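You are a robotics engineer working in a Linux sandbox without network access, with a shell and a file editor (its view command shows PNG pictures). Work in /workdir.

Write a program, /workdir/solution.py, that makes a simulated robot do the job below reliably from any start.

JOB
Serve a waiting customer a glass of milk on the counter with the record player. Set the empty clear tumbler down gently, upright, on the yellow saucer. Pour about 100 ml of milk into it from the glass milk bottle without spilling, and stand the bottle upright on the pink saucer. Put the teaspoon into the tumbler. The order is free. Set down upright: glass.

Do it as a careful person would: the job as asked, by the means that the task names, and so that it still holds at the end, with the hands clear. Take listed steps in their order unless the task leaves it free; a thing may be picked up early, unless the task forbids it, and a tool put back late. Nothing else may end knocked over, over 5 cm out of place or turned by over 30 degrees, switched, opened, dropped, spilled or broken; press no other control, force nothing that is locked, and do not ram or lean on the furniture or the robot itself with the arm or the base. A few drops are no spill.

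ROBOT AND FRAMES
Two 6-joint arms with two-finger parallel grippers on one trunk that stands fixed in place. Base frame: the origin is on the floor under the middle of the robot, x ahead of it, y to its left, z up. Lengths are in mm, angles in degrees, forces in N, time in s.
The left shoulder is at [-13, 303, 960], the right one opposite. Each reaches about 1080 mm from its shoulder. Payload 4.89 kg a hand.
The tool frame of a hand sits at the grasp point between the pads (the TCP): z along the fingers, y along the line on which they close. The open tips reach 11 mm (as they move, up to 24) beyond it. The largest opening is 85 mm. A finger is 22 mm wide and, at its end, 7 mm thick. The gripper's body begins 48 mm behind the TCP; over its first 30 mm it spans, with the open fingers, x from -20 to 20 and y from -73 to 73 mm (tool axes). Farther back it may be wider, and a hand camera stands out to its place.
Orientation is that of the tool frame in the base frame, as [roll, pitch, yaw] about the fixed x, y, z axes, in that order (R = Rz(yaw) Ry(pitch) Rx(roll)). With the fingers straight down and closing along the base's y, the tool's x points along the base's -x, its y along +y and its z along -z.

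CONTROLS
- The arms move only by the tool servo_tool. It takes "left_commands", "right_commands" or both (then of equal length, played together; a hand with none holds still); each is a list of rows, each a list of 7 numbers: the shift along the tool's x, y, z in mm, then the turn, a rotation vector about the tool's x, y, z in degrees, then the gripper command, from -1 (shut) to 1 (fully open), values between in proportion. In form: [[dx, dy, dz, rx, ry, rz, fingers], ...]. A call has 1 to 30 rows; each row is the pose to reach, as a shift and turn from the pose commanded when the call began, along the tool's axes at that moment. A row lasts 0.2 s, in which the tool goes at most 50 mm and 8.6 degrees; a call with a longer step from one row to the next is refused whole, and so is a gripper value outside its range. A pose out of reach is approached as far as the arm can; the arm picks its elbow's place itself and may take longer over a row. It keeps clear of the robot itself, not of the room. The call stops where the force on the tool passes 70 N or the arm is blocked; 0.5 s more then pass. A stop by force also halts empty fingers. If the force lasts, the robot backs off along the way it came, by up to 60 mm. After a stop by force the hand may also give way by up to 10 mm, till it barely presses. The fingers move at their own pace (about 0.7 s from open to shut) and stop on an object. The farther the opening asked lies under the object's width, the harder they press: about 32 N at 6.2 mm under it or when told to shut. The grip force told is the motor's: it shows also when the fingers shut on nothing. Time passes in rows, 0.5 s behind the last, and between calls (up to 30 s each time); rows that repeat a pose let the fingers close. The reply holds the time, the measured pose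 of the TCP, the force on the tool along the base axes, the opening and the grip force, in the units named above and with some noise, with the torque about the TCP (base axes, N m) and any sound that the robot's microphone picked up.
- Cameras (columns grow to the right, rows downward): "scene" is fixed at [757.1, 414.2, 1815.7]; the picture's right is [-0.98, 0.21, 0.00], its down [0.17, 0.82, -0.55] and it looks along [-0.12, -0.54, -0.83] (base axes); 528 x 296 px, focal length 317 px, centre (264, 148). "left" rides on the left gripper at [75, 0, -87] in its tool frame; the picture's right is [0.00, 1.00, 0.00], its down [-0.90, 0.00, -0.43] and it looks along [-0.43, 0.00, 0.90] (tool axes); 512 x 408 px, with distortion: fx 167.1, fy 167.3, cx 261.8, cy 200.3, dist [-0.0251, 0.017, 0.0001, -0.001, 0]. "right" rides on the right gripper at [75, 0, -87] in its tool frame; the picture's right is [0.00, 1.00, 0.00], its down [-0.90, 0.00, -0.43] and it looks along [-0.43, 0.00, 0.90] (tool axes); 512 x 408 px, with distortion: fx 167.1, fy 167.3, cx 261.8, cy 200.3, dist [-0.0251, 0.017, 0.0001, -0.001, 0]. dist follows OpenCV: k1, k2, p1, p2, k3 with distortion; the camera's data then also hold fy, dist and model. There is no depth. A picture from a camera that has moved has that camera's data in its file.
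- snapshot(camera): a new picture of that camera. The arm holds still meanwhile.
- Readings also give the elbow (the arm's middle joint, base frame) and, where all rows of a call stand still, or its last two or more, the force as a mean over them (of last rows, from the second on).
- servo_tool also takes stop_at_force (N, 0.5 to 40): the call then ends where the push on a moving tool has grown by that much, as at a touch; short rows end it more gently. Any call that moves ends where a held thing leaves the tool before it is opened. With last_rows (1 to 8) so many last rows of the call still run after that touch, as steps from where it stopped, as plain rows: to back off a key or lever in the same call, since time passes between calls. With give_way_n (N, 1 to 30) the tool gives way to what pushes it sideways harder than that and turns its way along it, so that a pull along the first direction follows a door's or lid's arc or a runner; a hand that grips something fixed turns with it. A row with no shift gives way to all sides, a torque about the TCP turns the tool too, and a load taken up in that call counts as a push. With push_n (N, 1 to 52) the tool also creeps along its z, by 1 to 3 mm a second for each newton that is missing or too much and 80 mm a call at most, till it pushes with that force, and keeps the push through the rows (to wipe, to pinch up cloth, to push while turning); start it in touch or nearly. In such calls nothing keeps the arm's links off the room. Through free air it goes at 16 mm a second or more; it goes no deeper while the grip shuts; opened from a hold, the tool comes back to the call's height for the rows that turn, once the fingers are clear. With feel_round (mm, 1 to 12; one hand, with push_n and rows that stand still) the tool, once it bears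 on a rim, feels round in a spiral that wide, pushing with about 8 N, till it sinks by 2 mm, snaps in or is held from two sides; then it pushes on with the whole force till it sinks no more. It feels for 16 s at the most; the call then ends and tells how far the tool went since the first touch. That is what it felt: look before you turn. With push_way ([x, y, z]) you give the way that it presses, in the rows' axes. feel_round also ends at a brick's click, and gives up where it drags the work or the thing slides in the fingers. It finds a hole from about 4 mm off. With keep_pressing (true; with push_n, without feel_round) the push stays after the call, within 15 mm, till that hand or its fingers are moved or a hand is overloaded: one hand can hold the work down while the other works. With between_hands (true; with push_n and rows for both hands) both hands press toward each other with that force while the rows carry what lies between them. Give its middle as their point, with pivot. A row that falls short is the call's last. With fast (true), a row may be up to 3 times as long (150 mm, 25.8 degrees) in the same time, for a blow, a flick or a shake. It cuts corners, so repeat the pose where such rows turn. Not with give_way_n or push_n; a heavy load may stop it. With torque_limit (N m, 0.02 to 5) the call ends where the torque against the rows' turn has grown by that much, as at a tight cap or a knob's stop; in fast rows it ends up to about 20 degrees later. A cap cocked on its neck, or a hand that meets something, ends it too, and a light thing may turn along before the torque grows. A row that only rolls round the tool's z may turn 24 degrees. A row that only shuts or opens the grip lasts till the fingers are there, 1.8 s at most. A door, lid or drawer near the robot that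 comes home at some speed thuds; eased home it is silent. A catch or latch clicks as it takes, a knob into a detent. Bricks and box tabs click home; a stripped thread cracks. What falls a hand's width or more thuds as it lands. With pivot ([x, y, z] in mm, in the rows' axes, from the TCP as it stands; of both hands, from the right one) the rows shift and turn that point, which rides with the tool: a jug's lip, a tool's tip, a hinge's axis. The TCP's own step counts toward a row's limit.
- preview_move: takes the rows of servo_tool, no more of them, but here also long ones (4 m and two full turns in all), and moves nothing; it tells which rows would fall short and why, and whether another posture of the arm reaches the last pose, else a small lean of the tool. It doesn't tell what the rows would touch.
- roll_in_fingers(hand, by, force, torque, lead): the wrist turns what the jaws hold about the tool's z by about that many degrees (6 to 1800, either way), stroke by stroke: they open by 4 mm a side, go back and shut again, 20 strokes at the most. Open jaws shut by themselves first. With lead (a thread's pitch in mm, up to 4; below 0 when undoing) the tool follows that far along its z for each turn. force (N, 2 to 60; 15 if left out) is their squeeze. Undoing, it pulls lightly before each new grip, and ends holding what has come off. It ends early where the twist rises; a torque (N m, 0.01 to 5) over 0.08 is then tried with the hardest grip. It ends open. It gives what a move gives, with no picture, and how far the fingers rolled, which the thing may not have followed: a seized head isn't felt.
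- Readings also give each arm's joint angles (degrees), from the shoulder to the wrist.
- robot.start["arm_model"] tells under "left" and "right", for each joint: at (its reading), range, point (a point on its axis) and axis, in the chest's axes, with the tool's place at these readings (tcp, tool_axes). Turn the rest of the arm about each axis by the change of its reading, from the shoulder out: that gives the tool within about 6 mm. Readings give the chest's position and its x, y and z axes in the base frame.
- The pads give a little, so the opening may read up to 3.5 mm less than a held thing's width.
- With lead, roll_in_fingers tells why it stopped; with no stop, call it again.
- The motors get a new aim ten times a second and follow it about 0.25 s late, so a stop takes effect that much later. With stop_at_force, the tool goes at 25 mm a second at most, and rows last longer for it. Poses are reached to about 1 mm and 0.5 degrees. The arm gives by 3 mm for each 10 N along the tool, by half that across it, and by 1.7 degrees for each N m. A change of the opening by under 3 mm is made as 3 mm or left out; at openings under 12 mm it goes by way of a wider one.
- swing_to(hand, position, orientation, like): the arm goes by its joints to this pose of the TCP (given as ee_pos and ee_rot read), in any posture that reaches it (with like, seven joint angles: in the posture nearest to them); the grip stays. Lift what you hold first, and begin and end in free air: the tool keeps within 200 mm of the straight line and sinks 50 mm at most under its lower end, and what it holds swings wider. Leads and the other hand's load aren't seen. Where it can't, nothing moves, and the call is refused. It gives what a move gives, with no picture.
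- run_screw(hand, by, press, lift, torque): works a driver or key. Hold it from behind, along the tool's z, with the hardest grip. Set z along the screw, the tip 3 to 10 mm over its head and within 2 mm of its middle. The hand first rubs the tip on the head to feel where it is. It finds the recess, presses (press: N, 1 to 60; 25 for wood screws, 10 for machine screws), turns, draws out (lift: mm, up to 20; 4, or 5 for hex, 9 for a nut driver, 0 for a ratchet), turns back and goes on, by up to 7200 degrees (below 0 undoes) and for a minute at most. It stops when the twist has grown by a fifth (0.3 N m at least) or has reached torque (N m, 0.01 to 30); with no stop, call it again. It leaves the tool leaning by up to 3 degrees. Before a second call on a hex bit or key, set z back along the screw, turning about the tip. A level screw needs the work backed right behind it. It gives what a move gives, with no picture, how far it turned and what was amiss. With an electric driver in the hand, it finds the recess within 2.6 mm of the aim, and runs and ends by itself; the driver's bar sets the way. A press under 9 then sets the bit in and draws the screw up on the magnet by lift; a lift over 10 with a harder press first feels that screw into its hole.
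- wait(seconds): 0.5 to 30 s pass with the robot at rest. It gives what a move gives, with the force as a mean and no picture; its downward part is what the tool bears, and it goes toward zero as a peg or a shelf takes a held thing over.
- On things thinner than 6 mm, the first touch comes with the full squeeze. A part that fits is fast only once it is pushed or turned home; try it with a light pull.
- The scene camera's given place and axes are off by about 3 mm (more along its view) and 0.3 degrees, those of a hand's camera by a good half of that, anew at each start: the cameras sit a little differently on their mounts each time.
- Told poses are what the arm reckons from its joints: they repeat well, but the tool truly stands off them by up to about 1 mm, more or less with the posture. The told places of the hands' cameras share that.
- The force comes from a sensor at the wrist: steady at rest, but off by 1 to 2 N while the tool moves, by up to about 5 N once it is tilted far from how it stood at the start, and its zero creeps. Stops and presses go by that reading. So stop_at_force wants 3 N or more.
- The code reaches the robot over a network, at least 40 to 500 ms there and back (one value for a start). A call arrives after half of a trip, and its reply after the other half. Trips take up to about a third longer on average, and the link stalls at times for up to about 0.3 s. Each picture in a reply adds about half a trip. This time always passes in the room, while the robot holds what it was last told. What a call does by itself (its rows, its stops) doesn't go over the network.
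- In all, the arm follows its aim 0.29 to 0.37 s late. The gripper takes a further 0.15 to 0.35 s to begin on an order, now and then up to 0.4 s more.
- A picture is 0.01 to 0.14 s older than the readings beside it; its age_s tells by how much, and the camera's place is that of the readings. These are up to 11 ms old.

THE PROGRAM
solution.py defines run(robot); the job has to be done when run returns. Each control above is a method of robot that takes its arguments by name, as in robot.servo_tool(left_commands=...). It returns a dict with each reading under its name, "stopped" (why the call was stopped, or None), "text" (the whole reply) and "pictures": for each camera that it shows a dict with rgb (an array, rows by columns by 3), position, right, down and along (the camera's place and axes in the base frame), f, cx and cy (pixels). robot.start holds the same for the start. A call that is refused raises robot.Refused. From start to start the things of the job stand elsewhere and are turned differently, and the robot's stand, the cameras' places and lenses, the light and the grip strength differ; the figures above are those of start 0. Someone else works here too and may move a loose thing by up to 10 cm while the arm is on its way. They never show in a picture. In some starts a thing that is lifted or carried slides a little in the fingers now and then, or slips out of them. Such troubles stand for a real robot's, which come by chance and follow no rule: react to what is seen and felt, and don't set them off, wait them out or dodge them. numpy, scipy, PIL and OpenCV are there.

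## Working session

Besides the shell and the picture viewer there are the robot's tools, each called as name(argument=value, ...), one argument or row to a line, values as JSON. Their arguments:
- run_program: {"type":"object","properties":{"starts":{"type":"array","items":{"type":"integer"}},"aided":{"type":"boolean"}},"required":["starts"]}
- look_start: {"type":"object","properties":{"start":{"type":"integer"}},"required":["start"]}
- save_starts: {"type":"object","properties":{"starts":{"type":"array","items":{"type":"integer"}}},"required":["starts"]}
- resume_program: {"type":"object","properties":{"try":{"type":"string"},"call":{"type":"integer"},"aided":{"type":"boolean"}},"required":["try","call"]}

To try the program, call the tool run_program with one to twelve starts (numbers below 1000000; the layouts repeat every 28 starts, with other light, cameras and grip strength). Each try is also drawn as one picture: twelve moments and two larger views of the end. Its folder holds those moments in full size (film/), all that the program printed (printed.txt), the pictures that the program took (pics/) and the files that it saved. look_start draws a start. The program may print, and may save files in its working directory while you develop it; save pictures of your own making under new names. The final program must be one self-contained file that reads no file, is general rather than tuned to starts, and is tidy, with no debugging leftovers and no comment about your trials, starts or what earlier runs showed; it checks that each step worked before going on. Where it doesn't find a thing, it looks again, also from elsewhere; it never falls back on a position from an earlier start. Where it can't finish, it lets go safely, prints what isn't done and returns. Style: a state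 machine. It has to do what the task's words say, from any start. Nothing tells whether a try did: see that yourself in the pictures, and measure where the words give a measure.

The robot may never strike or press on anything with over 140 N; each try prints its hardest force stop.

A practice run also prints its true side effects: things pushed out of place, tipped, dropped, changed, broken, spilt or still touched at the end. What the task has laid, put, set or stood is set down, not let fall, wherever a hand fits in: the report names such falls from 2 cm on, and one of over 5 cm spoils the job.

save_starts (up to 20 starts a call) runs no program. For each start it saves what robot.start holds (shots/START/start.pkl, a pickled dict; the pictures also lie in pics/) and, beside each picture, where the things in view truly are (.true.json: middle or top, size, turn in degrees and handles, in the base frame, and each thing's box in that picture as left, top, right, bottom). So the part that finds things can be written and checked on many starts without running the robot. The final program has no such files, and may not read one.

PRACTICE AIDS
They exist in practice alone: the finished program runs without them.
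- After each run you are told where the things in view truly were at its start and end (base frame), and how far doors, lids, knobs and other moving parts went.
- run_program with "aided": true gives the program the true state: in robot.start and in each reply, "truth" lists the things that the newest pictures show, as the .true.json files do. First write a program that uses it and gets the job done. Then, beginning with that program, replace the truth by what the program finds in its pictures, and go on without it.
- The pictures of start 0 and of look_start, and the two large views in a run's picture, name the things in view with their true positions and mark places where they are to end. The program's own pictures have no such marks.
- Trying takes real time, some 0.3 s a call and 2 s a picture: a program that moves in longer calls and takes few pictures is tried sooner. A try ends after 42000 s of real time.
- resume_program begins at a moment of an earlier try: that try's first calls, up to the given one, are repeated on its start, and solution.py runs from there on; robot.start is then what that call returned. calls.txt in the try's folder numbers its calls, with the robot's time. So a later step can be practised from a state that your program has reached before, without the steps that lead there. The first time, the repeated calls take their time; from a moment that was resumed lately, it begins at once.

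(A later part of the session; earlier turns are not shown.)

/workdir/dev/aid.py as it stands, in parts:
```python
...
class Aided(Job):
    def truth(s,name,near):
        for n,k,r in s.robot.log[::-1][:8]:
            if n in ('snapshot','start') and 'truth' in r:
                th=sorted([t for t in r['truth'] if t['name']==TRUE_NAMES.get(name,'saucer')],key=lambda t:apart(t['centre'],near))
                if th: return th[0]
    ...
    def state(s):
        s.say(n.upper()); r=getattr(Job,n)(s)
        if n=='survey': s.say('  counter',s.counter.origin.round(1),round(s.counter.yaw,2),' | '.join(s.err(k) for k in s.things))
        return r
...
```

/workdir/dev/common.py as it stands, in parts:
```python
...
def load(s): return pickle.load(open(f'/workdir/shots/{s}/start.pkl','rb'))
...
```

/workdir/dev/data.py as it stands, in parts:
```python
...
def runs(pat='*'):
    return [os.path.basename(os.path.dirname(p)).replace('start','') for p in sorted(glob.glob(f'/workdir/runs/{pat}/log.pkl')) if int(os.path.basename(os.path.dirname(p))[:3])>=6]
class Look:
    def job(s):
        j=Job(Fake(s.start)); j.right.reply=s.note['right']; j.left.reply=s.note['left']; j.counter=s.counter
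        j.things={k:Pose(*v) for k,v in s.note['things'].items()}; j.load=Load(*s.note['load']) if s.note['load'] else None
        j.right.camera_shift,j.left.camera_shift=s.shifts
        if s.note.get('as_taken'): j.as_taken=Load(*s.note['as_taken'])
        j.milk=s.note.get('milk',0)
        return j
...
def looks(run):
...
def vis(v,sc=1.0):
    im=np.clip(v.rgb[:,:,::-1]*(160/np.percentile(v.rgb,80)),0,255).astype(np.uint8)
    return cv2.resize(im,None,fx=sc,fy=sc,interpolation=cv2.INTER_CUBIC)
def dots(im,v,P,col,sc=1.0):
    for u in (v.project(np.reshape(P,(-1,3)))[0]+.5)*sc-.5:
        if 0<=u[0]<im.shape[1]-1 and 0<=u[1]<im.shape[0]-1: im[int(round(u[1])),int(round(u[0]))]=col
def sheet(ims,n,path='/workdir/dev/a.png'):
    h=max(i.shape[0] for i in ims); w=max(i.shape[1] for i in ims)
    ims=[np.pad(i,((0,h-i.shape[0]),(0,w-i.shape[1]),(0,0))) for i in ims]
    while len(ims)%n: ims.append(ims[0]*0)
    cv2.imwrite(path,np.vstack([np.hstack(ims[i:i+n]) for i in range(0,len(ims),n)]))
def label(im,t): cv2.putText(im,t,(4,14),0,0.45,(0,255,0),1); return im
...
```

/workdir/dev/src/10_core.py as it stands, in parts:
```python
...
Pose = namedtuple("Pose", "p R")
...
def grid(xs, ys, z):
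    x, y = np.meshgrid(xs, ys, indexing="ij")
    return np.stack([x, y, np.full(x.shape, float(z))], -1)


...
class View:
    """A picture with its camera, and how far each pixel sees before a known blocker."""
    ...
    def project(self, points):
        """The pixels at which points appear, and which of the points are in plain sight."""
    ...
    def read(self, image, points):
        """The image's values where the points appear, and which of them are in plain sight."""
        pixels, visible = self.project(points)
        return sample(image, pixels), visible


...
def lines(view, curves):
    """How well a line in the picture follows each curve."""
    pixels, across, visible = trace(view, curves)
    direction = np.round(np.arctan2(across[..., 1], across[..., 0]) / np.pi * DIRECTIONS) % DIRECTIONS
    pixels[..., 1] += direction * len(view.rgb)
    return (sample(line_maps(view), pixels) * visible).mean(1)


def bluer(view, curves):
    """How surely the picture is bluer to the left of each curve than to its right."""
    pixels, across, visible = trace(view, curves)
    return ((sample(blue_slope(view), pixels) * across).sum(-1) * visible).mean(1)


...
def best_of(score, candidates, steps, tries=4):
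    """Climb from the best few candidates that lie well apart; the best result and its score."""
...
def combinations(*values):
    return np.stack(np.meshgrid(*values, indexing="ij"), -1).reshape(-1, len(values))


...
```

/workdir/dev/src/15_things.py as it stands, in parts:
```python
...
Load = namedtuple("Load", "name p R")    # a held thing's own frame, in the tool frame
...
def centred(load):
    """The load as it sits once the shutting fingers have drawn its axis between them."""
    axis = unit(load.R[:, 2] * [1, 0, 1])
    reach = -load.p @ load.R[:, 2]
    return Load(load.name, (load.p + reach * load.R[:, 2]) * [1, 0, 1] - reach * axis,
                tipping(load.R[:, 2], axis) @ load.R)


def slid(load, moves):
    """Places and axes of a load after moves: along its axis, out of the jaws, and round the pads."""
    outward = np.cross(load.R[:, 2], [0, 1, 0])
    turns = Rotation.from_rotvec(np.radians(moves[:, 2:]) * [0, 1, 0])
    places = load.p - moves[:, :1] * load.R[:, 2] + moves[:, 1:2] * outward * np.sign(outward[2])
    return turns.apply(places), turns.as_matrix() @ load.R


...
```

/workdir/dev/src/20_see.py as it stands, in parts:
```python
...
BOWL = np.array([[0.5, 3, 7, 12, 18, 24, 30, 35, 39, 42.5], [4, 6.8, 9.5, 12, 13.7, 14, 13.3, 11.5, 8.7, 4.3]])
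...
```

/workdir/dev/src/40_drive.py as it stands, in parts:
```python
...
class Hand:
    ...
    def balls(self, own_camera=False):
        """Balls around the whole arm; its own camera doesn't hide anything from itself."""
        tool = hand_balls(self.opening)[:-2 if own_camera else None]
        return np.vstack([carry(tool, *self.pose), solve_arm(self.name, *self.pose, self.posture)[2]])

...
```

```bash
cd /workdir/dev; cat data.py; cat t_held.py; cat multi.py; ls /workdir /workdir/dev
```

```text
import pickle,glob,os,re,sys,time
for f in sorted(glob.glob('/workdir/dev/src/*.py')): exec(open(f).read())
OFF={2:(50,0),3:(0,-50),4:(50,0),6:(0,50),11:(0,50),12:(50,-50),16:(0,-50),19:(50,0),21:(0,-50),22:(0,-50),23:(0,50),24:(0,-50),26:(50,-50),27:(50,0)}
def true_counter(s):
    s%=28
    if s==20: o=turn(UP,-45)@[560,370,0]; return Counter(o[0],o[1],-45)
    a=OFF.get(s,(0,0)); return Counter(560+a[0],70+a[1],0)
class Fake:
    Refused=RuntimeError
    def __init__(s,st): s.start=st
NAMES={'glass':'glass','milk bottle':'bottle','teaspoon':'spoon'}
def runs(pat='*'):
    return [os.path.basename(os.path.dirname(p)).replace('start','') for p in sorted(glob.glob(f'/workdir/runs/{pat}/log.pkl')) if int(os.path.basename(os.path.dirname(p))[:3])>=6]
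class Look:
    def job(s):
        j=Job(Fake(s.start)); j.right.reply=s.note['right']; j.left.reply=s.note['left']; j.counter=s.counter
        j.things={k:Pose(*v) for k,v in s.note['things'].items()}; j.load=Load(*s.note['load']) if s.note['load'] else None
        j.right.camera_shift,j.left.camera_shift=s.shifts
        if s.note.get('as_taken'): j.as_taken=Load(*s.note['as_taken'])
        j.milk=s.note.get('milk',0)
        return j
    def views(s):
        j=s.job(); return [j.view(c,p) for c,p in s.pics]
    def pose(s,n):
        t=s.truth.get(n)
        if t is None: return None
        return lying(t['centre'],t['yaw']+180) if n=='spoon' else standing(at(t['centre'],t['foot_top_z'][0]))
def looks(run):
    log=pickle.load(open(f'/workdir/runs/{run.replace("_","_start")}/log.pkl','rb')); s=int(run.split('_')[1]); c=true_counter(s); out=[]; tr={}
    j=Job(Fake(log[0][2])); shifts=[camera_shift(j.view(h.name,log[0][2]['pictures'][h.name]),h.pose) for h in (j.right,j.left)]
    for i,(n,k,r) in enumerate(log):
        if n=='note':
            if k['tag']!='look': continue
            L=Look(); L.run=run; L.i=i+1; L.note=r; L.state=[x for x in r['state'] if x not in('run','look','<module>','state')]; L.pics=[]; L.counter=c; L.start=log[0][2]; L.truth=tr; L.shifts=shifts; out.append(L); continue
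        for t in r.get('truth',[]):
            if t['name'] in NAMES: tr={**tr,NAMES[t['name']]:t}
            if t['name']=='saucer':
                near=[x for x in SAUCERS if x in tr and apart(tr[x]['centre'],t['centre'])<110]; near.sort(key=lambda x:apart(tr[x]['centre'],t['centre']))
                tr={**tr,(near[0] if near else 'pink saucer' if c.to_own(t['centre'])[1]>-50 else 'yellow saucer'):t}
        if n=='snapshot' and out: out[-1].pics.append((k['camera'],r['pictures'][k['camera']])); out[-1].truth=tr
    return out
def survey(run):
    ls=looks(run); o=[]
    for l in ls:
        if l.state[0]!='survey': break
        o.append(l)
    return [v for l in o for v in l.views()],o[-1]
def vis(v,sc=1.0):
    im=np.clip(v.rgb[:,:,::-1]*(160/np.percentile(v.rgb,80)),0,255).astype(np.uint8)
    return cv2.resize(im,None,fx=sc,fy=sc,interpolation=cv2.INTER_CUBIC)
def dots(im,v,P,col,sc=1.0):
    for u in (v.project(np.reshape(P,(-1,3)))[0]+.5)*sc-.5:
        if 0<=u[0]<im.shape[1]-1 and 0<=u[1]<im.shape[0]-1: im[int(round(u[1])),int(round(u[0]))]=col
def sheet(ims,n,path='/workdir/dev/a.png'):
    h=max(i.shape[0] for i in ims); w=max(i.shape[1] for i in ims)
    ims=[np.pad(i,((0,h-i.shape[0]),(0,w-i.shape[1]),(0,0))) for i in ims]
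    while len(ims)%n: ims.append(ims[0]*0)
    cv2.imwrite(path,np.vstack([np.hstack(ims[i:i+n]) for i in range(0,len(ims),n)]))
def label(im,t): cv2.putText(im,t,(4,14),0,0.45,(0,255,0),1); return im
SCORES=[]
_sure=sure
def sure(what,score,share=1.0):
    SCORES.append(score); return _sure(what,score,share)
from data import *
np.set_printoptions(precision=1,suppress=True,linewidth=200)
for run in (sys.argv[1:] or runs()[1:]):
    ls=looks(run); base=None
    for k,l in enumerate(ls):
        j=l.job()
        if not j.load: base=None; continue
        nm=j.load.name
        if base is None or base.name!=nm: base=centred(j.load)
        v=l.views()[0]; P=j.right.pose; t=time.time(); m=find_slide(base,v,P); t=time.time()-t; s=SCORES[-1]
        if m is None: print(run,l.i,l.state[0],nm,'NONE',s); continue
        p,R=slid(base,m[None]); ld=Load(nm,p[0],R[0])
        th=thing_at(ld,P); h={'glass':45,'bottle':87.5,'spoon':70}[nm]; tr=l.truth[nm]
        ex=''
        if nm=='bottle' and l.state[0]=='pour':
            ex='ml %s true-pose %s'%(np.round(milk_in('bottle',v,th) or 0),np.round(milk_in('bottle',v,standing(np.array(tr['centre'])-87.5*UP)) or 0))
        print(run.ljust(7),'%3d'%l.i,l.state[0][:8].ljust(8),nm.ljust(6),'m',m,'err',P.R.T@(th.p+h*th.R[:,2]-tr['centre']),'tilt %.1f/%s'%(np.degrees(np.arccos(th.R[2,2])),tr['tilt']),'s %.2f  %.1fs'%(s,t),ex,flush=True)
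import sys,pickle,cv2,numpy as np,glob
# multi.py ncols scale run:idx[,idx] ...
n=int(sys.argv[1]); sc=float(sys.argv[2]); ims=[]
for a in sys.argv[3:]:
    run,idx=a.split(':'); log=pickle.load(open(f'/workdir/runs/{run.replace("_","_start")}/log.pkl','rb'))
    for i in map(int,idx.split(',')):
        nme,kw,r=log[i]; p=r['pictures'][kw['camera']]['rgb'][:,:512,::-1]
        im=np.zeros((408,512,3),np.uint8); im[:p.shape[0],:p.shape[1]]=np.clip(p*(130/np.percentile(p,80))*1.25,0,255)
        im=cv2.resize(im,None,fx=sc,fy=sc,interpolation=cv2.INTER_AREA if sc<1 else cv2.INTER_CUBIC)
        cv2.putText(im,f'{run} {i}',(5,15),0,0.5,(0,255,0),1); ims.append(im)
while len(ims)%n: ims.append(ims[0]*0)
cv2.imwrite('/workdir/dev/a.png',np.vstack([np.hstack(ims[i:i+n]) for i in range(0,len(ims),n)]))
/workdir:
__pycache__
dev
pics
runs
shots
solution.py
start0

/workdir/dev:
a.png
aid.py
b.png
base.py
calls.py
common.py
data.py
ed.py
ex1.py
ex2.py
exp_pour.py
f1.txt
f2.txt
fake.py
h1.txt
h2.txt
held_bottle.pkl
held_terms.pkl
logwrap.py
m0.png
m1.png
m2.png
mont.py
multi.py
o1.txt
o2.txt
ortho.py
p1.py
p2.py
p3.py
rect.py
show.py
snaps.py
src
src_bak1
src_bak_0103
summ.py
t1.py
t10.py
t11.py
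t12.py
t13.py
t14.py
t15.py
t16.py
t17.py
t18.py
t19.py
t2.py
t20.py
t21.py
t22.py
t23.py
t24.py
t25.py
t26.py
t27.py
t28.py
t29.py
t3.py
t30.py
t31.py
t4.py
t5.py
t6.py
t7.py
t8.py
t9.py
t_counter.py
t_hb.py
t_held.py
t_hough.py
t_near.py
t_plan.py
t_survey.py
t_tilt.py
t_watch.py
t_wrap.py
```

```bash
cd /workdir/runs; ls; for s in 16 17 24; do echo == $s; grep -n "TAKE_SPOON" 012_start$s/printed.txt | head -1; awk '/TAKE_SPOON/{f=1} f' 012_start$s/printed.txt | grep -v "score \(yellow\|pink\|bottle\|glass\)" | grep -v "counter \[" | head -48 | cut -c1-220; done
```

```text
003_start0
004_start0
005_start0
006_start0
007_start0
007_start1
007_start2
008_start14
008_start2
008_start20
008_start22
008_start3
008_start4
008_start5
008_start8
009_start10
009_start18
009_start22
009_start5
009_start6
009_start7
009_start8
009_start9
010_start10
010_start18
010_start22
010_start5
010_start6
010_start7
010_start8
010_start9
011_start10
011_start11
011_start12
011_start22
011_start6
011_start9
012_start13
012_start15
012_start16
012_start17
012_start19
012_start20
012_start21
012_start23
012_start24
012_start25
012_start26
012_start27
== 16
98:[123 93 189s] TAKE_SPOON
[123 93 189s] TAKE_SPOON
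    score spoon 1.2  
[131 100 209s]   again off 1.4 spoon [ 596. -248.  906.] err [-0.3 -1.8]
  INHAND 136 221.7 spoon [45.7  0.3 16.4] 0 9.2 ['take', 'take_spoon', 'state']
    score held spoon 0.36  REJECTED
[138 106 222s]   load spoon slide [45.  0.  0.] w 9.2 err [43.4 -0.3  1.7]
take_spoon: the spoon has slid in the fingers
[138 106 222s] RECOVER
[143 111 235s] SURVEY
    score spoon 0.93  
[159 122 247s] TAKE_SPOON
    score spoon 1.19  
[165 127 266s]   again off 3.2 spoon [ 598. -250.  906.] err [ 1.7 -3.8]
  INHAND 170 277.7 spoon [48.1 -0.2 17.2] 0 9.2 ['take', 'take_spoon', 'state']
    score held spoon 0.39  
[172 133 278s]   load spoon slide [ 1.4 -0.2  2.1] w 9.2 err [-2.1  0.2 -1.2]
  SOUND 173 ['heard: thud'] ['rise_and_unwind', 'take_spoon', 'state']
  STOP 173 stopped in row 8 (right hand): the held thing left the tool; the commanded pose is now the measured one ['rise_and_unwind', 'take_spoon', 'state']
  INHAND 173 280.9 spoon [-47.3 -18.6 217.8] 0 0.0 ['rise_and_unwind', 'take_spoon', 'state']
take_spoon: a move was stopped: stopped in row 8 (right hand): the held thing left the tool; the commanded pose is now the measured one
[173 134 281s] RECOVER
[177 138 290s] SURVEY
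    score spoon 0.93  
[193 149 302s] TAKE_SPOON
    score spoon 1.25  
[199 154 320s]   again off 1.4 spoon [ 611. -346.  906.] err [-0.5 -1.8]
  INHAND 204 332.3 spoon [44.4  1.4 16. ] 0 8.7 ['take', 'take_spoon', 'state']
    score held spoon 0.26  REJECTED
[206 160 332s]   load spoon slide [45.  0.  0.] w 8.7 err [44.3 -1.4  2.2]
take_spoon: the spoon has slid in the fingers
[206 160 332s] RECOVER
[211 165 345s] SURVEY
    score spoon 0.99  
[227 176 357s] TAKE_SPOON
    score spoon 1.17  
[233 181 375s]   again off 3.8 spoon [ 611. -348.  906.] err [ 0.5 -2.8]
  INHAND 238 387.6 spoon [41.8  0.3 34.9] 0 9.2 ['take', 'take_spoon', 'state']
    score held spoon 0.3  REJECTED
[240 187 388s]   load spoon slide [45.  0.  0.] w 9.2 err [ 47.3  -0.3 -17.1]
take_spoon: the spoon has slid in the fingers
[240 187 388s] RECOVER
  INHAND 241 390.8 spoon [45.2  1.1 18.6] 0 8.7 ['feel_toward', 'put_back', 'recover', 'state']
  MOVED 242 392.7 spoon [ 611. -346.  907.] [ 612. -342.  908.] 176 [645.4, -375.2, 925.6] ['set_opening', 'withdraw', 'recover', 'state']
[245 192 400s] SURVEY
    score spoon 0.86  
[261 203 413s] TAKE_SPOON
    score spoon 1.16  
[267 208 431s]   again off 3.2 spoon [ 613. -346.  906.] err [ 1.5 -3.8]
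== 17
93:[120 91 161s] TAKE_SPOON
[120 91 161s] TAKE_SPOON
    score spoon 1.31  
[128 98 179s]   again off 1.4 spoon [ 618. -439.  906.] err [ 2.6 -2.2]
  INHAND 133 189.3 spoon [46.1  0.1 17.3] 0 9.3 ['take', 'take_spoon', 'state']
    score held spoon 0.46  
[135 104 189s]   load spoon slide [ 0.8  0.2 -1.1] w 9.3 err [-2.4 -0.1  1.9]
[136 105 193s] PLACE_SPOON
  SOUND 137 ['heard: thud'] ['travel', 'place_spoon', 'state']
  STOP 137 stopped in row 15 (right hand): the held thing left the tool; the commanded pose is now the measured one ['travel', 'place_spoon', 'state']
  INHAND 137 197.2 spoon [145.4 -53.8  85.7] 0 0.0 ['travel', 'place_spoon', 'state']
place_spoon: a move was stopped: stopped in row 15 (right hand): the held thing left the tool; the commanded pose is now the measured one
[137 106 197s] RECOVER
[140 109 202s] SURVEY
    score spoon 0.95  
[156 120 213s] TAKE_SPOON
    score spoon 1.21  
[162 125 228s]   again off 5.5 spoon [ 666. -245.  906.] err [2.2 1.6]
    score spoon 1.2  
[165 127 230s]   again off 1.4 spoon [ 665. -246.  906.] err [1.2 0.6]
  INHAND 170 240.5 spoon [44.7  0.3 16.5] 0 9.0 ['take', 'take_spoon', 'state']
    score held spoon 0.41  
[172 133 240s]   load spoon slide [ 7.6  0.1 -9.7] w 9.0 err [ 3.1 -0.3  9.9]
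take_spoon: the spoon has slid in the fingers
[172 133 240s] RECOVER
[177 138 251s] SURVEY
    score spoon 0.93  
[193 149 261s] TAKE_SPOON
    score spoon 1.21  
[199 154 277s]   again off 5.1 spoon [ 664. -247.  906.] err [ 0.2 -0.4]
    score spoon 1.2  
[202 156 279s]   again off 1.4 spoon [ 665. -246.  906.] err [1.2 0.6]
  INHAND 207 289.2 spoon [45.3 -1.1 16.4] 0 9.0 ['take', 'take_spoon', 'state']
    score held spoon 0.5  
[209 162 289s]   load spoon slide [ 11.2   0.1 -12. ] w 9.0 err [ 5.1  0.3 13. ]
take_spoon: the spoon has slid in the fingers
[209 162 289s] RECOVER
[214 167 300s] SURVEY
    score spoon 0.98  
[230 178 310s] TAKE_SPOON
    score spoon 1.21  
[236 183 325s]   again off 5.1 spoon [ 664. -247.  906.] err [-0.8 -0.4]
    score spoon 1.21  
[239 185 327s]   again off 1.4 spoon [ 665. -246.  906.] err [0.2 0.6]
  INHAND 244 337.3 spoon [45.9 -0.6 16. ] 0 9.0 ['take', 'take_spoon', 'state']
    score held spoon 0.49  
[246 191 337s]   load spoon slide [ 6.9  0.1 -9.2] w 9.0 err [ 1.8  0.6 10.1]
take_spoon: the spoon has slid in the fingers
[246 191 337s] RECOVER
== 24
99:[125 95 157s] TAKE_SPOON
[125 95 157s] TAKE_SPOON
    score spoon 1.14  
[133 102 176s]   again off 1.4 spoon [ 632. -370.  906.] err [-0.6 -0.4]
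  MOVED 135 178.7 spoon [ 633. -370.  907.] [ 602. -311.  907.] 18 [622.9, -327.9, 948.3] ['take', 'take_spoon', 'state']
  MOVED 137 182.2 spoon [ 602. -311.  907.] [ 606. -310.  907.] 13 [622.8, -327.9, 937.2] ['set_opening', 'take', 'take_spoon', 'state']
take_spoon: the spoon isn't in the hand
[137 106 182s] RECOVER
[141 110 192s] SURVEY
    score spoon 1.04  
[157 121 202s] TAKE_SPOON
    score spoon 1.26  
[163 126 219s]   again off 3.2 spoon [ 604. -312.  906.] err [ 0.4 -1.4]
  INHAND 168 228.8 spoon [43.  -3.  21.2] 0 2.2 ['take', 'take_spoon', 'state']
    score held spoon 0.26  REJECTED
[170 132 229s]   load spoon slide [45.  0.  0.] w 2.2 err [45.7  3.  -3. ]
take_spoon: the spoon has slid in the fingers
[170 132 229s] RECOVER
  MOVED 172 232.7 spoon [ 605. -311.  911.] [ 615. -307.  907.] 18 [593.4, -270.4, 932.0] ['set_opening', 'withdraw', 'recover', 'state']
[175 137 241s] SURVEY
    score spoon 1.02  
[191 148 251s] TAKE_SPOON
    score spoon 1.25  
[197 153 268s]   again off 1.4 spoon [ 614. -308.  906.] err [-0.6 -1.4]
  MOVED 201 277.1 spoon [ 615. -307.  907.] [ 617. -307.  911.] 91 [597.2, -267.9, 925.8] ['set_opening', 'take', 'take_spoon', 'state']
  INHAND 202 278.8 spoon [43.2 -1.9 15.4] 0 3.3 ['take', 'take_spoon', 'state']
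    score held spoon 0.31  REJECTED
[204 159 279s]   load spoon slide [45.  0.  0.] w 3.3 err [45.9  1.9  3.9]
take_spoon: the spoon has slid in the fingers
[204 159 279s] RECOVER
  MOVED 206 282.6 spoon [ 617. -306.  911.] [ 628. -300.  907.] 13 [597.5, -268.0, 926.5] ['set_opening', 'withdraw', 'recover', 'state']
[209 164 291s] SURVEY
    score spoon 1.01  
[225 175 301s] TAKE_SPOON
    score spoon 1.16  
[231 180 320s]   again off 3.2 spoon [ 628. -302.  906.] err [ 0.4 -2.4]
  STOP 236 stopped in row 4 (right hand): the held thing left the tool; the commanded pose is now the measured one ['take', 'take_spoon', 'state']
  INHAND 236 329.3 spoon [41.2 18.2 38.3] 0 0.0 ['take', 'take_spoon', 'state']
take_spoon: a move was stopped: stopped in row 4 (right hand): the held thing left the tool; the commanded pose is now the measured one
[236 185 329s] RECOVER
[240 189 340s] SURVEY
    score spoon 1.03  
[256 200 350s] TAKE_SPOON
    score spoon 1.18  
[262 205 367s]   again off 3.5 spoon [ 606. -314.  906.] err [ 0.4 -0.4]
  MOVED 266 375.4 spoon [ 606. -314.  907.] [ 609. -313.  910.] 92 [587.2, -274.9, 925.3] ['set_opening', 'take', 'take_spoon', 'state']
  INHAND 267 377.1 spoon [43.7 -2.4 14.6] 0 3.3 ['take', 'take_spoon', 'state']
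    score held spoon 0.25  REJECTED
[269 211 377s]   load spoon slide [45.  0.  0.] w 3.3 err [45.2  2.4  4.9]
```

```bash
cd /workdir/dev; python multi.py 3 1.0 012_16:138,172,206,240 012_17:135,172,209 012_24:170,204; ls /workdir/runs/012_start24 /workdir/runs/012_start24/film | head -40
```

```text
/workdir/runs/012_start24:
calls.txt
film
film.png
log.pkl
pics
printed.txt
solution.py

/workdir/runs/012_start24/film:
00_0s.png
01_40s.png
02_86s.png
03_132s.png
04_166s.png
05_226s.png
06_338s.png
07_444s.png
08_506s.png
09_588s.png
10_710s.png
11_765s.png
```

View /workdir/dev/a.png

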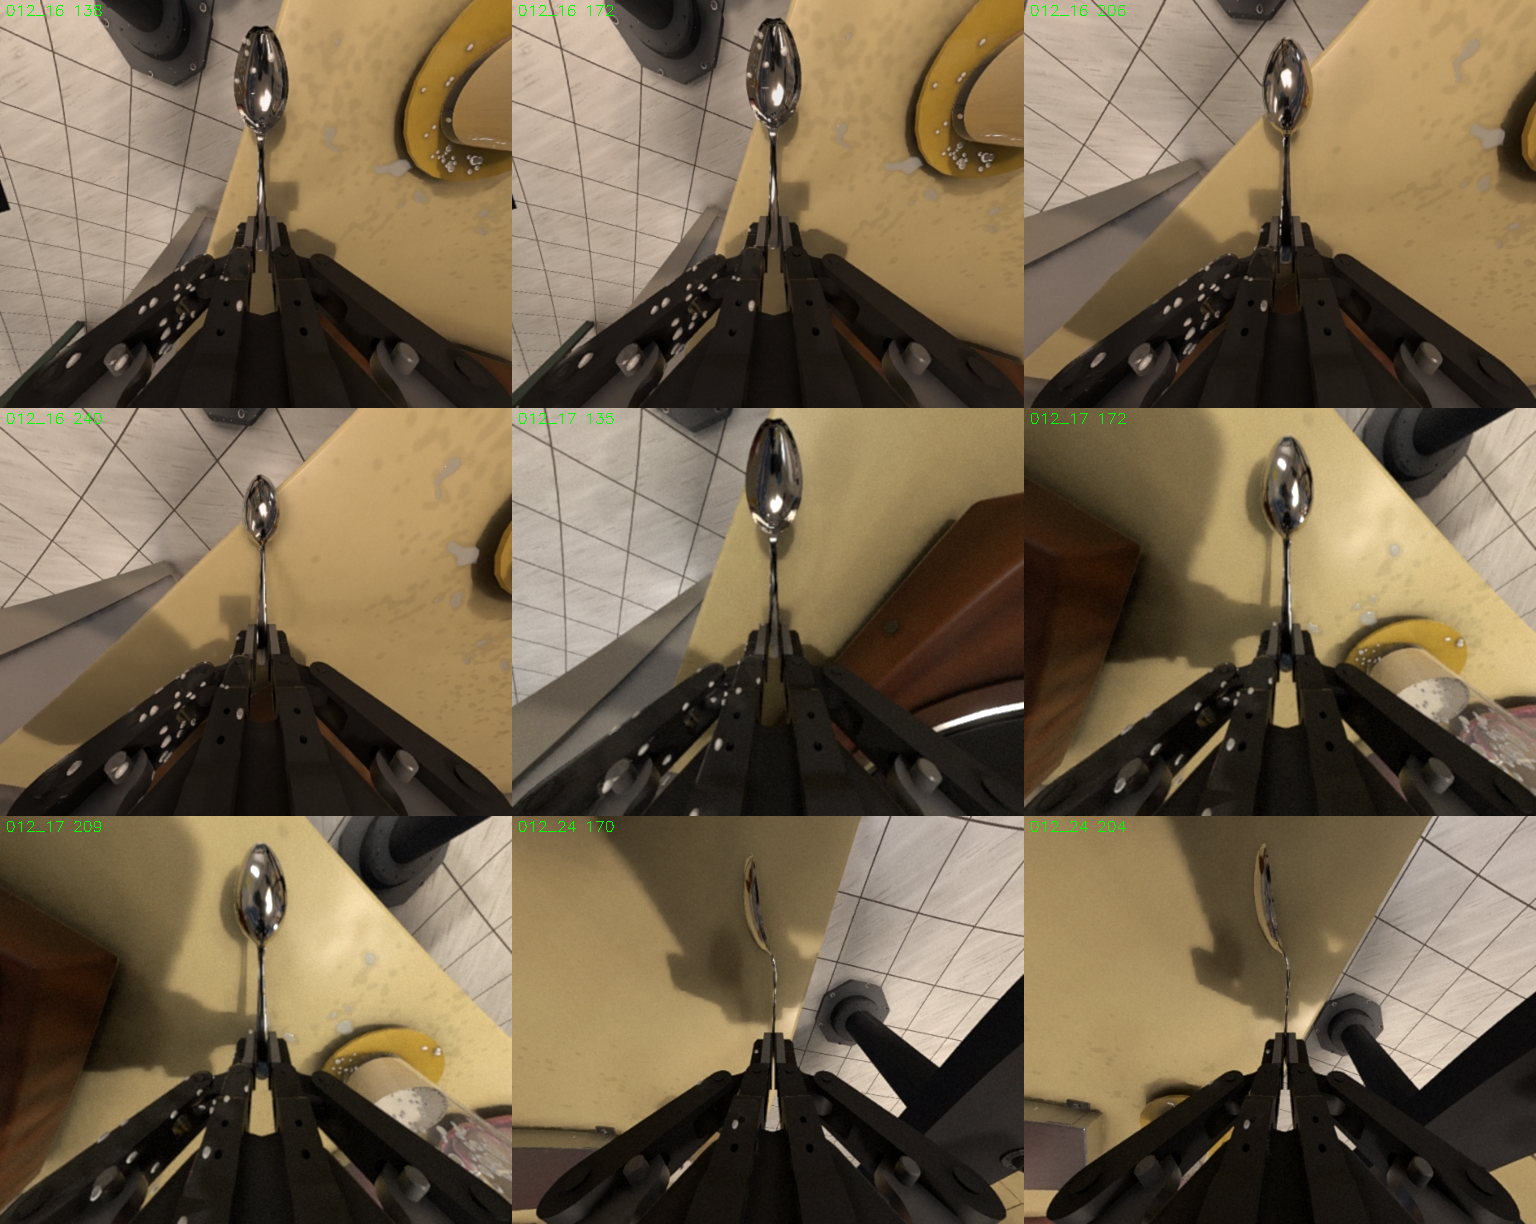

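```bash
cd /workdir/dev; export OMP_NUM_THREADS=1 OPENBLAS_NUM_THREADS=1; cat > t_sp0.py <<'E'
from data import *
out=[]
for run in runs():
    try: ls=looks(run)
    except Exception as e: print(run,e); continue
    for l in ls:
        j=l.job()
        if not j.load or j.load.name!='spoon': continue
        P=j.right.pose; tr=l.truth['spoon']
        base=j.as_taken or centred(j.load)
        cam,pic=l.pics[0]
        pic={**pic,'position':pic['position']+P.R@l.shifts[0]}
        out.append(dict(run=run,i=l.i,state=l.state[0],pic=pic,P=tuple(P),base=tuple(base),w=j.right.opening,c=P.R.T@(np.array(tr['centre'])-P.p),tilt=tr['tilt'],blk=np.vstack([j.right.balls(own_camera=True)])))
        print(run,l.i,l.state[0],j.right.opening,out[-1]['c'].round(1),tr['tilt'],flush=True)
pickle.dump(out,open('held_spoon.pkl','wb'))
E
python t_sp0.py
```

```text
007_0 161 take_spoon 8.4 [53.6  0.2 17.5] 3
007_0 166 place_spoon 8.4 [52.5 -0.1 17.5] 69
007_0 171 place_spoon 0.0 [62.5  4.9 25.9] 128
008_14 150 grasp_and_lift 9.3 [43.8 -0.6 17.6] 0
008_14 154 place_spoon 9.3 [44.   0.2 17.1] 70
008_14 158 place_spoon 0.0 [43.3 -4.7 22.7] 81
008_2 163 grasp_and_lift 8.8 [43.1 -0.3 17.4] 0
008_2 167 place_spoon 8.3 [42.3  0.4 17.2] 69
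008_2 172 place_spoon 0.0 [40.6 -0.4 20.9] 95
008_20 150 grasp_and_lift 9.4 [44.6  0.1 17.3] 1
008_20 154 place_spoon 9.4 [44.2 -0.1 17.8] 70
008_20 158 place_spoon 9.0 [43.7 -0.  15.1] 67
008_3 158 grasp_and_lift 9.2 [44.4 -0.5 17.9] 0
008_3 162 place_spoon 8.8 [45.1 -0.1 17.7] 70
008_3 166 place_spoon 8.8 [44.3  0.7 14.8] 67
010_10 102 take 8.8 [43.8 -0.2 16.9] 1
010_10 106 place_spoon 8.8 [43.8  0.8 15.9] 67
010_18 128 take 8.8 [40.6 -0.5 17.2] 14
010_18 132 place_spoon 8.8 [40.   0.7 17.5] 71
010_22 168 take 8.8 [37.9  0.6 17.2] 10
010_22 172 place_spoon 8.8 [39.   1.2 17.2] 71
010_5 144 take 3.0 [39.6 -2.6 13.6] 92
010_6 98 take 8.6 [43.2  0.8 18. ] 0
010_6 102 place_spoon 8.3 [43.2  0.3 16.6] 68
010_7 102 take 9.2 [48.5 -0.9 18. ] 0
010_7 106 place_spoon 9.2 [49.7 -0.7 17.6] 70
010_9 98 take 8.8 [44.2 -0.5 17.4] 0
010_9 102 place_spoon 8.8 [42.2 -0.6 17.9] 70
012_13 135 take 8.9 [46.3 -0.6 17.3] 2
012_13 139 place_spoon 8.9 [44.6 -1.5 17.5] 70
012_15 135 take 9.2 [43.6  0.6 16.8] 1
012_15 139 place_spoon 9.2 [43.   0.1 17.6] 70
012_16 138 take 9.2 [45.7  0.3 16.4] 1
012_16 172 take 9.2 [48.1 -0.2 17.2] 0
012_16 206 take 8.7 [44.4  1.4 16. ] 176
012_16 240 take 9.2 [41.8  0.3 34.9] 163
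012_16 274 take 8.7 [46.4  1.  15.2] 176
012_16 314 take 8.7 [46.5  1.2 15.2] 175
012_16 348 take 8.7 [44.4  1.1 14.9] 175
012_16 382 take 8.7 [46.9  0.6 15. ] 176
012_16 416 take 8.7 [46.1  1.6 15.6] 175
012_16 450 take 9.2 [44.9  1.4 34.7] 164
012_16 487 take 8.7 [46.   1.4 15.7] 175
012_16 521 take 9.2 [43.8  0.9 32.2] 166
012_17 135 take 9.3 [46.1  0.1 17.3] 1
012_17 172 take 9.0 [44.7  0.3 16.5] 176
012_17 209 take 9.0 [44.7 -0.3 16.4] 176
012_17 246 take 9.0 [45.9 -0.6 16. ] 176
012_17 283 take 9.0 [45.6 -0.6 16. ] 176
012_17 320 take 9.0 [44.  -0.3 16.5] 176
012_17 357 take 9.0 [46.8 -0.8 15.6] 177
012_17 391 take 9.0 [45.3 -0.6 15.8] 176
012_17 428 take 9.3 [42.9 -0.1 33.3] 169
012_17 465 take 9.0 [45.8 -0.3 16.3] 176
012_17 502 take 9.0 [43.8 -0.6 16.1] 176
012_17 539 take 9.0 [44.8 -0.6 16.1] 177
012_19 141 take 9.2 [45.1 -0.2 18.6] 1
012_19 145 place_spoon 8.8 [46.6 -0.4 17.5] 70
012_20 144 take 9.4 [45.6  0.1 16.7] 1
012_20 148 place_spoon 9.4 [44.5 -0.1 17.7] 70
012_21 139 take 9.2 [46.1  0.6 16.7] 1
012_21 143 place_spoon 9.2 [46.5  0.6 17.4] 70
012_23 138 take 9.2 [44.7  1.4 16.8] 1
012_23 142 place_spoon 9.2 [44.6  0.1 17.7] 70
012_24 170 take 2.2 [43.  -3.  21.2] 93
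012_24 204 take 3.3 [43.2 -1.9 15.4] 91
012_24 269 take 3.3 [43.7 -2.4 14.6] 91
012_24 306 take 3.3 [42.7 -2.6 15.3] 92
012_24 343 take 3.3 [44.5 -2.2 13.4] 92
012_24 377 take 3.0 [42.  -2.4 15.7] 92
012_24 414 take 2.2 [43.2  2.3 19.8] 91
012_24 452 take 3.3 [43.9 -1.8 17.6] 90
012_24 486 take 2.2 [42.3  2.6 18.9] 90
012_24 521 take 3.3 [44.2 -2.2 14.9] 91
012_25 139 take 9.2 [44.2 -0.6 17.8] 0
012_25 143 place_spoon 9.2 [44.8  0.9 17.5] 70
012_26 141 take 9.2 [49.2 -0.7 18.1] 0
012_26 145 place_spoon 9.2 [50.   0.1 18.2] 70
012_27 135 take 8.8 [42.1  0.1 16.7] 0
012_27 139 place_spoon 8.8 [41.9 -0.1 17.5] 70
```

```bash
cd /workdir/dev; export OMP_NUM_THREADS=1 OPENBLAS_NUM_THREADS=1; cat > t_sp1.py <<'E'
from data import *
D=pickle.load(open('held_spoon.pkl','rb'))
ims=[]
for run,i,z in [('012_24',204,15.4),('012_24',269,14.6),('012_24',414,21),('010_5',144,13.6),('012_16',138,12),('012_17',172,22)]:
    d=[d for d in D if d['run']==run and d['i']==i][0]
    v=View(d['pic'],d['blk']); P=Pose(*d['P']); c=d['c']
    k=10
    g=grid(np.arange(-78,50,1/k)[::1],np.arange(-20,20,1/k),z); g[...,0]=c[0]-g[...,0]
    im=v.read(v.rgb,P.p+g@P.R.T)[0]; im=np.clip(im[...,::-1]*170/np.percentile(v.rgb,80),0,255).astype(np.uint8).transpose(1,0,2).copy()
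    for s in range(0,121,10): cv2.line(im,((s+8)*k,0),((s+8)*k,12),(0,255,0)); cv2.putText(im,str(s),((s+8)*k,26),0,0.45,(0,255,0))
    for y in range(-15,16,5): cv2.line(im,(0,(y+20)*k),(12,(y+20)*k),(0,255,0)); cv2.putText(im,str(y),(14,(y+20)*k),0,0.45,(0,255,0))
    ims.append(cv2.resize(im,None,fx=.7,fy=.7,interpolation=cv2.INTER_AREA))
sheet(ims,2)
E
python t_sp1.py
```

```text
(no output)
```

View /workdir/dev/a.png

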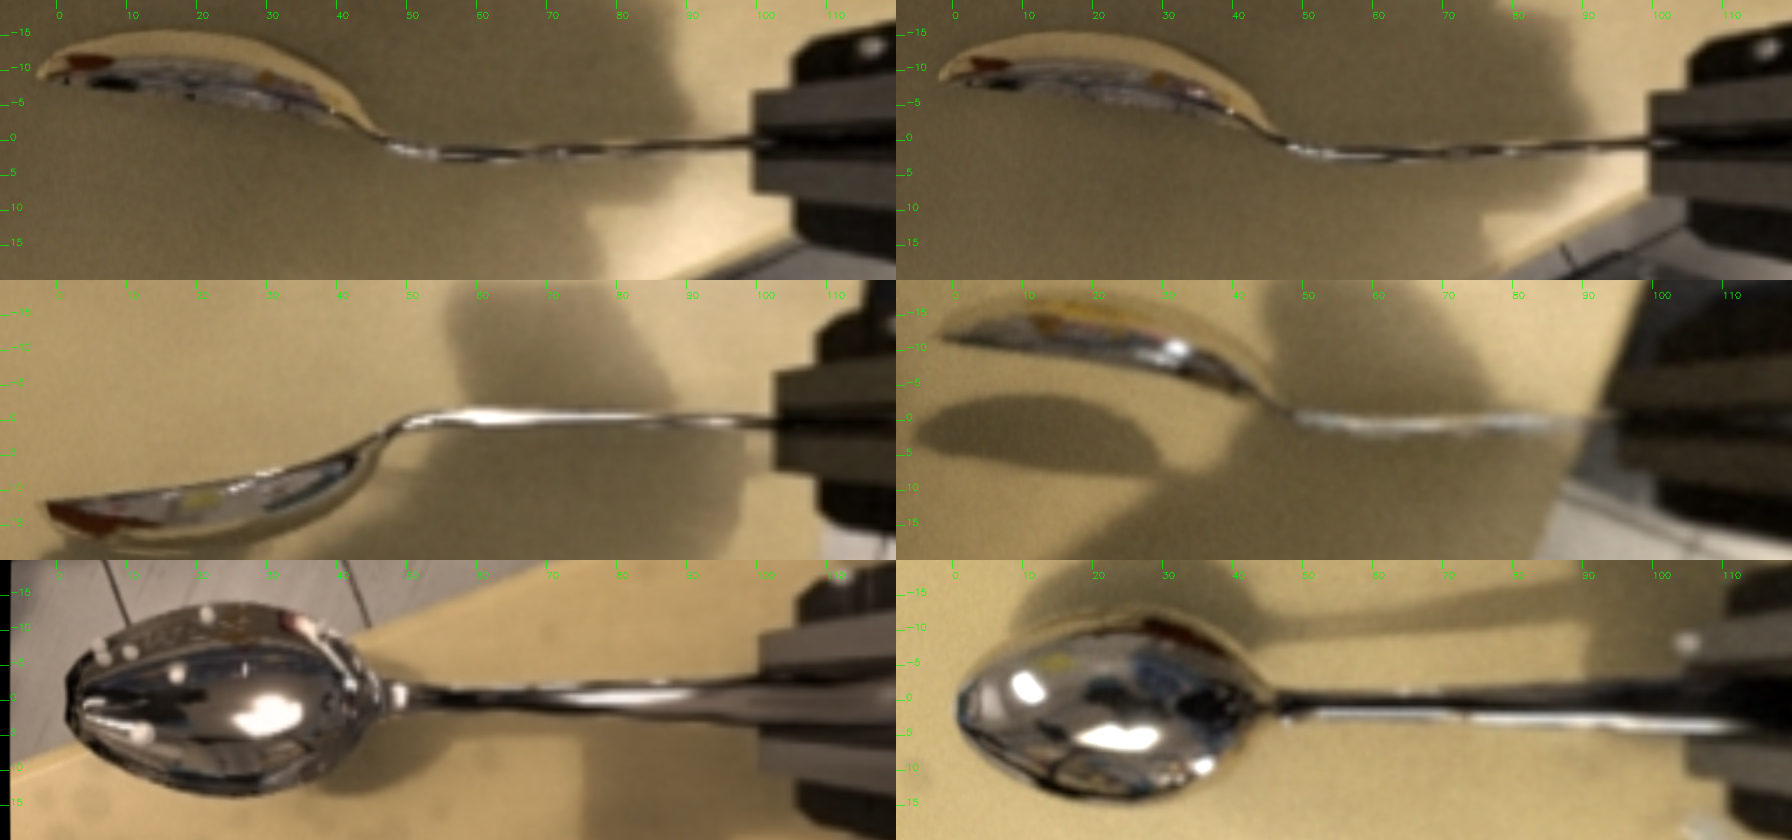

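```bash
cd /workdir/dev; export OMP_NUM_THREADS=1 OPENBLAS_NUM_THREADS=1; cat > t_sp2.py <<'E'
from data import *
np.set_printoptions(precision=1,suppress=True,linewidth=200)
D=[d for d in pickle.load(open('held_spoon.pkl','rb')) if d['w']>1]
S=BOWL[0]
def outlines(edge):
    if not edge: return [np.column_stack([np.full(20,-5.0),np.r_[BOWL[1][::-1],-BOWL[1]],np.r_[S[::-1],S]])]
    hollow=np.interp(S,[0,30,43],[9.5,6,3]); back=np.interp(S,[0,8,20,33,43],[11.5,14,13.5,10,4])
    return [np.column_stack([np.zeros(20),np.r_[a[::-1],b],np.r_[S[::-1],S]]) for a,b in ((back,hollow),(-hollow,-back))]
def fit(d,v):
    P=Pose(*d['P']); load=Load(*d['base']); O=outlines(d['w']<6)
    def like(moves):
        places,turns=slid(load,moves); places=P.p+places@P.R.T; turns=P.R@turns
        rims=[places[:,None]+(o+[0,a,0])@turns.transpose(0,2,1) for o in O for a in (-1.5,0,1.5)]
        return np.array([2*lines(v,r)+bluer(v,r) for r in rims]),rims
    def score(moves):
        usual=[3,2.5,1.5]+np.maximum(moves[:,:1],0)*[0,.1,.25]
        return like(moves)[0].max(0)-np.log1p((moves/usual)**2)@[0.015,.2,.015]
    moves=combinations(np.arange(-15,25,1.5),[0],np.arange(-70,12,1.5))
    m,b=best_of(score,moves,[.75,1,.75],6)
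    sc=score(moves); tips=slid(load,moves)[0]; tip=slid(load,m[None])[0][0]
    far=np.linalg.norm(tips-tip,axis=1)>22
    l,r=like(m[None])
    p,R=slid(load,m[None])
    return m,b,sc[far].max(),r[l[:,0].argmax()][0],p[0]+70*R[0][:,2]-d['c']
ims=[]
for d in D:
    v=View(d['pic'],d['blk']); m,b,b2,rim,err=fit(d,v)
    print(d['run'],d['i'],d['state'][:5],d['w'],d['tilt'],'m',m,'s %.2f other %.2f'%(b,b2),'err',err)
    if d['w']<6 or d['tilt']>100 or b<.5:
        im=vis(v,1.3); dots(im,v,rim,(0,255,0),1.3); 
        for u in (v.project(rim)[0]+.5)*1.3-.5: cv2.circle(im,(int(u[0]),int(u[1])),1,(0,255,0),-1)
        ims.append(label(im[:260,265:415].copy(),'%s %d'%(d['run'][4:],d['i'])))
sheet(ims,10)
E
python t_sp2.py
```

```text
007_0 161 take_ 8.4 3 m [-2.2 -0.1  1.8] s 0.54 other 0.32 err [-2.  -0.2  0.9]
007_0 166 place 8.4 69 m [-1.9  0.   1.8] s 0.50 other 0.25 err [-0.5  0.1  1.1]
008_14 150 grasp 9.3 0 m [-0.6  0.  -1.4] s 0.66 other 0.33 err [-0.8  0.6  1.9]
008_14 154 place 9.3 70 m [-2.3 -0.2  0.6] s 0.65 other 0.41 err [-2.2 -0.2  0.7]
008_2 163 grasp 8.8 0 m [-1.6 -0.1 -0.5] s 0.64 other 0.29 err [-1.2  0.3  1. ]
008_2 167 place 8.3 69 m [-3.8  0.   1.9] s 0.62 other 0.39 err [-1.7 -0.4 -0.4]
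008_20 150 grasp 9.4 1 m [-1.5  0.   0.4] s 0.65 other 0.33 err [-1.8 -0.1  0.8]
008_20 154 place 9.4 70 m [-3.  -0.1  1.6] s 0.56 other 0.39 err [-2.5  0.1 -0.8]
008_20 158 place 9.0 67 m [  2.1  -0.1 -70.9] s 0.28 other 0.26 err [-45.8   0.   34.5]
008_3 158 grasp 9.2 0 m [-0.5 -0.1  0.8] s 0.70 other 0.35 err [-0.4  0.5 -0.2]
008_3 162 place 8.8 70 m [-1.8 -0.1  1. ] s 0.62 other 0.33 err [-2.3  0.1 -0.1]
008_3 166 place 8.8 67 m [ 7.6  0.1 -2.6] s 0.24 other 0.19 err [ 6.6 -0.7  6.1]
010_10 102 take 8.8 1 m [-1.3 -0.1  1.9] s 0.64 other 0.41 err [-0.5  0.2 -0.3]
010_10 106 place 8.8 67 m [-2.9 -0.1  2.9] s 0.58 other 0.38 err [-1.8 -0.8 -0. ]
010_18 128 take 8.8 14 m [-4.9 -0.1 -0.9] s 0.64 other 0.32 err [-2.2  0.5  1.4]
010_18 132 place 8.8 71 m [-3.4 -0.1 -1.4] s 0.42 other 0.40 err [-0.3 -0.7  1.5]
010_22 168 take 8.8 10 m [-7.7 -0.1  0.9] s 0.69 other 0.43 err [-0.9 -0.6  0.2]
010_22 172 place 8.8 71 m [-2.1  0.1 -6.1] s 0.55 other 0.39 err [ 1.2 -1.2  5.3]
010_5 144 take 3.0 92 m [-6.8  0.   0.9] s 0.66 other 0.50 err [-1.8  2.6  5.9]
010_6 98 take 8.6 0 m [-3.4 -0.1  3.1] s 0.56 other 0.40 err [-1.2 -0.8 -1.7]
010_6 102 place 8.3 68 m [-3.8  0.   1.3] s 0.55 other 0.41 err [-2.2 -0.3  1.1]
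010_7 102 take 9.2 0 m [ 2.1 -0.1  3.2] s 0.52 other 0.43 err [-1.4  0.9 -1.8]
010_7 106 place 9.2 70 m [1.3 0.  3.8] s 0.66 other 0.45 err [-3.1  0.7 -1.7]
010_9 98 take 8.8 0 m [-3.6  0.   2.3] s 0.55 other 0.43 err [-2.7  0.5 -1.1]
010_9 102 place 8.8 70 m [-3.4 -0.1  0.6] s 0.70 other 0.42 err [-1.   0.6 -0.5]
012_13 135 take 8.9 2 m [-0.5  0.1 -0.1] s 0.51 other 0.36 err [-1.8  0.6  1. ]
012_13 139 place 8.9 70 m [-1.8 -0.2  0.6] s 0.61 other 0.38 err [-1.2  1.5 -0.1]
012_15 135 take 9.2 1 m [ 5.2  0.  -5.9] s 0.56 other 0.36 err [ 3.4 -0.6  6.4]
012_15 139 place 9.2 70 m [ 3.4  0.  -3.3] s 0.52 other 0.40 err [ 3.1 -0.1  3.5]
012_16 138 take 9.2 1 m [-0.9 -0.2  2.5] s 0.38 other 0.31 err [-1.8 -0.3 -0.4]
012_16 172 take 9.2 0 m [ 1.4 -0.2  2.1] s 0.41 other 0.32 err [-2.1  0.2 -1.2]
012_16 206 take 8.7 176 m [ 14.2   0.2 -25.6] s 0.31 other 0.29 err [-0.1 -1.4 25.6]
012_16 240 take 9.2 163 m [ 17.5   0.  -32.2] s 0.35 other 0.24 err [ 0.8 -0.3 13.1]
012_16 274 take 8.7 176 m [ 27.8  -0.1 -23.5] s 0.31 other 0.26 err [12.6 -1.  29.9]
012_16 314 take 8.7 175 m [ 6.5  0.1 -8.8] s 0.30 other 0.23 err [ 1.3 -1.2 10.3]
012_16 348 take 8.7 175 m [  3.9   0.2 -13.6] s 0.29 other 0.26 err [-1.8 -1.1 14. ]
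012_16 382 take 8.7 176 m [ 11.9   0.  -15.5] s 0.33 other 0.23 err [ 1.9 -0.6 17.3]
012_16 416 take 8.7 175 m [ 10.    0.  -15.4] s 0.28 other 0.22 err [ 1.1 -1.6 16.5]
012_16 450 take 9.2 164 m [ 20.2   0.  -30.6] s 0.32 other 0.20 err [ 1.4 -1.4 13.7]
012_16 487 take 8.7 175 m [  5.5   0.1 -13.1] s 0.28 other 0.25 err [-1.6 -1.4 13.1]
012_16 521 take 9.2 166 m [ 16.3  -0.1 -28.5] s 0.28 other 0.21 err [ 0.6 -0.9 12.3]
012_17 135 take 9.3 1 m [ 0.8  0.  -1.3] s 0.46 other 0.30 err [-2.4 -0.1  1.8]
012_17 172 take 9.0 176 m [ 7.6  0.1 -9.7] s 0.44 other 0.37 err [ 3.1 -0.3  9.9]
012_17 209 take 9.0 176 m [ 11.2   0.1 -12. ] s 0.53 other 0.39 err [ 5.1  0.3 13. ]
012_17 246 take 9.0 176 m [ 6.9  0.1 -9.2] s 0.53 other 0.40 err [ 1.8  0.6 10.1]
012_17 283 take 9.0 176 m [ 10.4   0.  -11.4] s 0.54 other 0.32 err [ 4.9  0.6 12.4]
012_17 320 take 9.0 176 m [ 6.2  0.2 -9.3] s 0.53 other 0.41 err [2.7 0.3 9.7]
012_17 357 take 9.0 177 m [  8.8   0.1 -10.9] s 0.49 other 0.36 err [ 1.8  0.8 12.2]
012_17 391 take 9.0 176 m [ 11.2   0.1 -11.9] s 0.53 other 0.35 err [ 5.1  0.6 13.6]
012_17 428 take 9.3 169 m [ 24.9   0.1 -30.2] s 0.38 other 0.27 err [ 7.7  0.1 16.8]
012_17 465 take 9.0 176 m [ 10.1   0.2 -10.6] s 0.50 other 0.34 err [ 4.   0.3 11.8]
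012_17 502 take 9.0 176 m [  6.1   0.  -11.6] s 0.50 other 0.35 err [ 1.7  0.6 11.4]
012_17 539 take 9.0 177 m [  9.5   0.  -11.7] s 0.55 other 0.36 err [ 4.5  0.6 12.3]
012_19 141 take 9.2 1 m [-1.  -0.1  3.2] s 0.68 other 0.30 err [-0.9  0.2 -1.7]
012_19 145 place 8.8 70 m [-1.3 -0.1  1.9] s 0.65 other 0.44 err [-3.2  0.4  0.5]
012_20 144 take 9.4 1 m [-0.9 -0.1  0.7] s 0.63 other 0.34 err [-2.1 -0.1  0.9]
012_20 148 place 9.4 70 m [ 0.6 -0.1  0. ] s 0.54 other 0.43 err [0.2 0.1 0.4]
012_21 139 take 9.2 1 m [0.2 0.  1.2] s 0.68 other 0.45 err [-1.  -0.6  0.4]
012_21 143 place 9.2 70 m [-1.4 -0.1  1.9] s 0.58 other 0.45 err [-2.8 -0.6 -0.9]
012_23 138 take 9.2 1 m [-0.4  0.   0.3] s 0.62 other 0.46 err [-1.2 -1.4  1.2]
012_23 142 place 9.2 70 m [-2.2 -0.1  1. ] s 0.57 other 0.43 err [-2.7 -0.1 -0.3]
012_24 170 take 2.2 93 m [ 5.4  0.1 -8.2] s 0.49 other 0.40 err [3.  3.  3.8]
012_24 204 take 3.3 91 m [ 0.4  0.  -1.5] s 0.57 other 0.52 err [0.8 1.9 5.3]
012_24 269 take 3.3 91 m [ 1.3  0.  -2. ] s 0.54 other 0.49 err [0.8 2.4 6.4]
012_24 306 take 3.3 92 m [ 3.6  0.2 -3.4] s 0.57 other 0.47 err [2.9 2.6 7.8]
012_24 343 take 3.3 92 m [ 2.6  0.  -2.7] s 0.54 other 0.42 err [1.6 2.2 6.5]
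012_24 377 take 3.0 92 m [-2.   0.  -0.5] s 0.64 other 0.46 err [-0.4  2.4  4.6]
012_24 414 take 2.2 91 m [ 0.2 -0.1 -4.7] s 0.60 other 0.41 err [-0.8 -2.3  1.5]
012_24 452 take 3.3 90 m [-3.1  0.  -0.2] s 0.54 other 0.45 err [-3.5  1.8  4.1]
012_24 486 take 2.2 90 m [-0.3  0.  -5.3] s 0.56 other 0.36 err [-0.1 -2.6  3.1]
012_24 521 take 3.3 91 m [-1.7 -0.2  2.1] s 0.54 other 0.43 err [-1.3  2.2  2.1]
012_25 139 take 9.2 0 m [-0.3 -0.1  1.7] s 0.63 other 0.33 err [-0.2  0.6 -0.5]
012_25 143 place 9.2 70 m [-2.2 -0.1  1.8] s 0.60 other 0.44 err [-2.7 -0.9 -0.2]
012_26 141 take 9.2 0 m [3.4 0.  0.4] s 0.40 other 0.29 err [-2.   0.7  0.6]
012_26 145 place 9.2 70 m [3.7 0.1 1.3] s 0.65 other 0.40 err [-2.2 -0.1 -0.2]
012_27 135 take 8.8 0 m [-4.1  0.   3.1] s 0.50 other 0.41 err [-1.1 -0.1 -0.8]
012_27 139 place 8.8 70 m [-3.4  0.   0.3] s 0.56 other 0.41 err [-1.   0.1  0.4]
```

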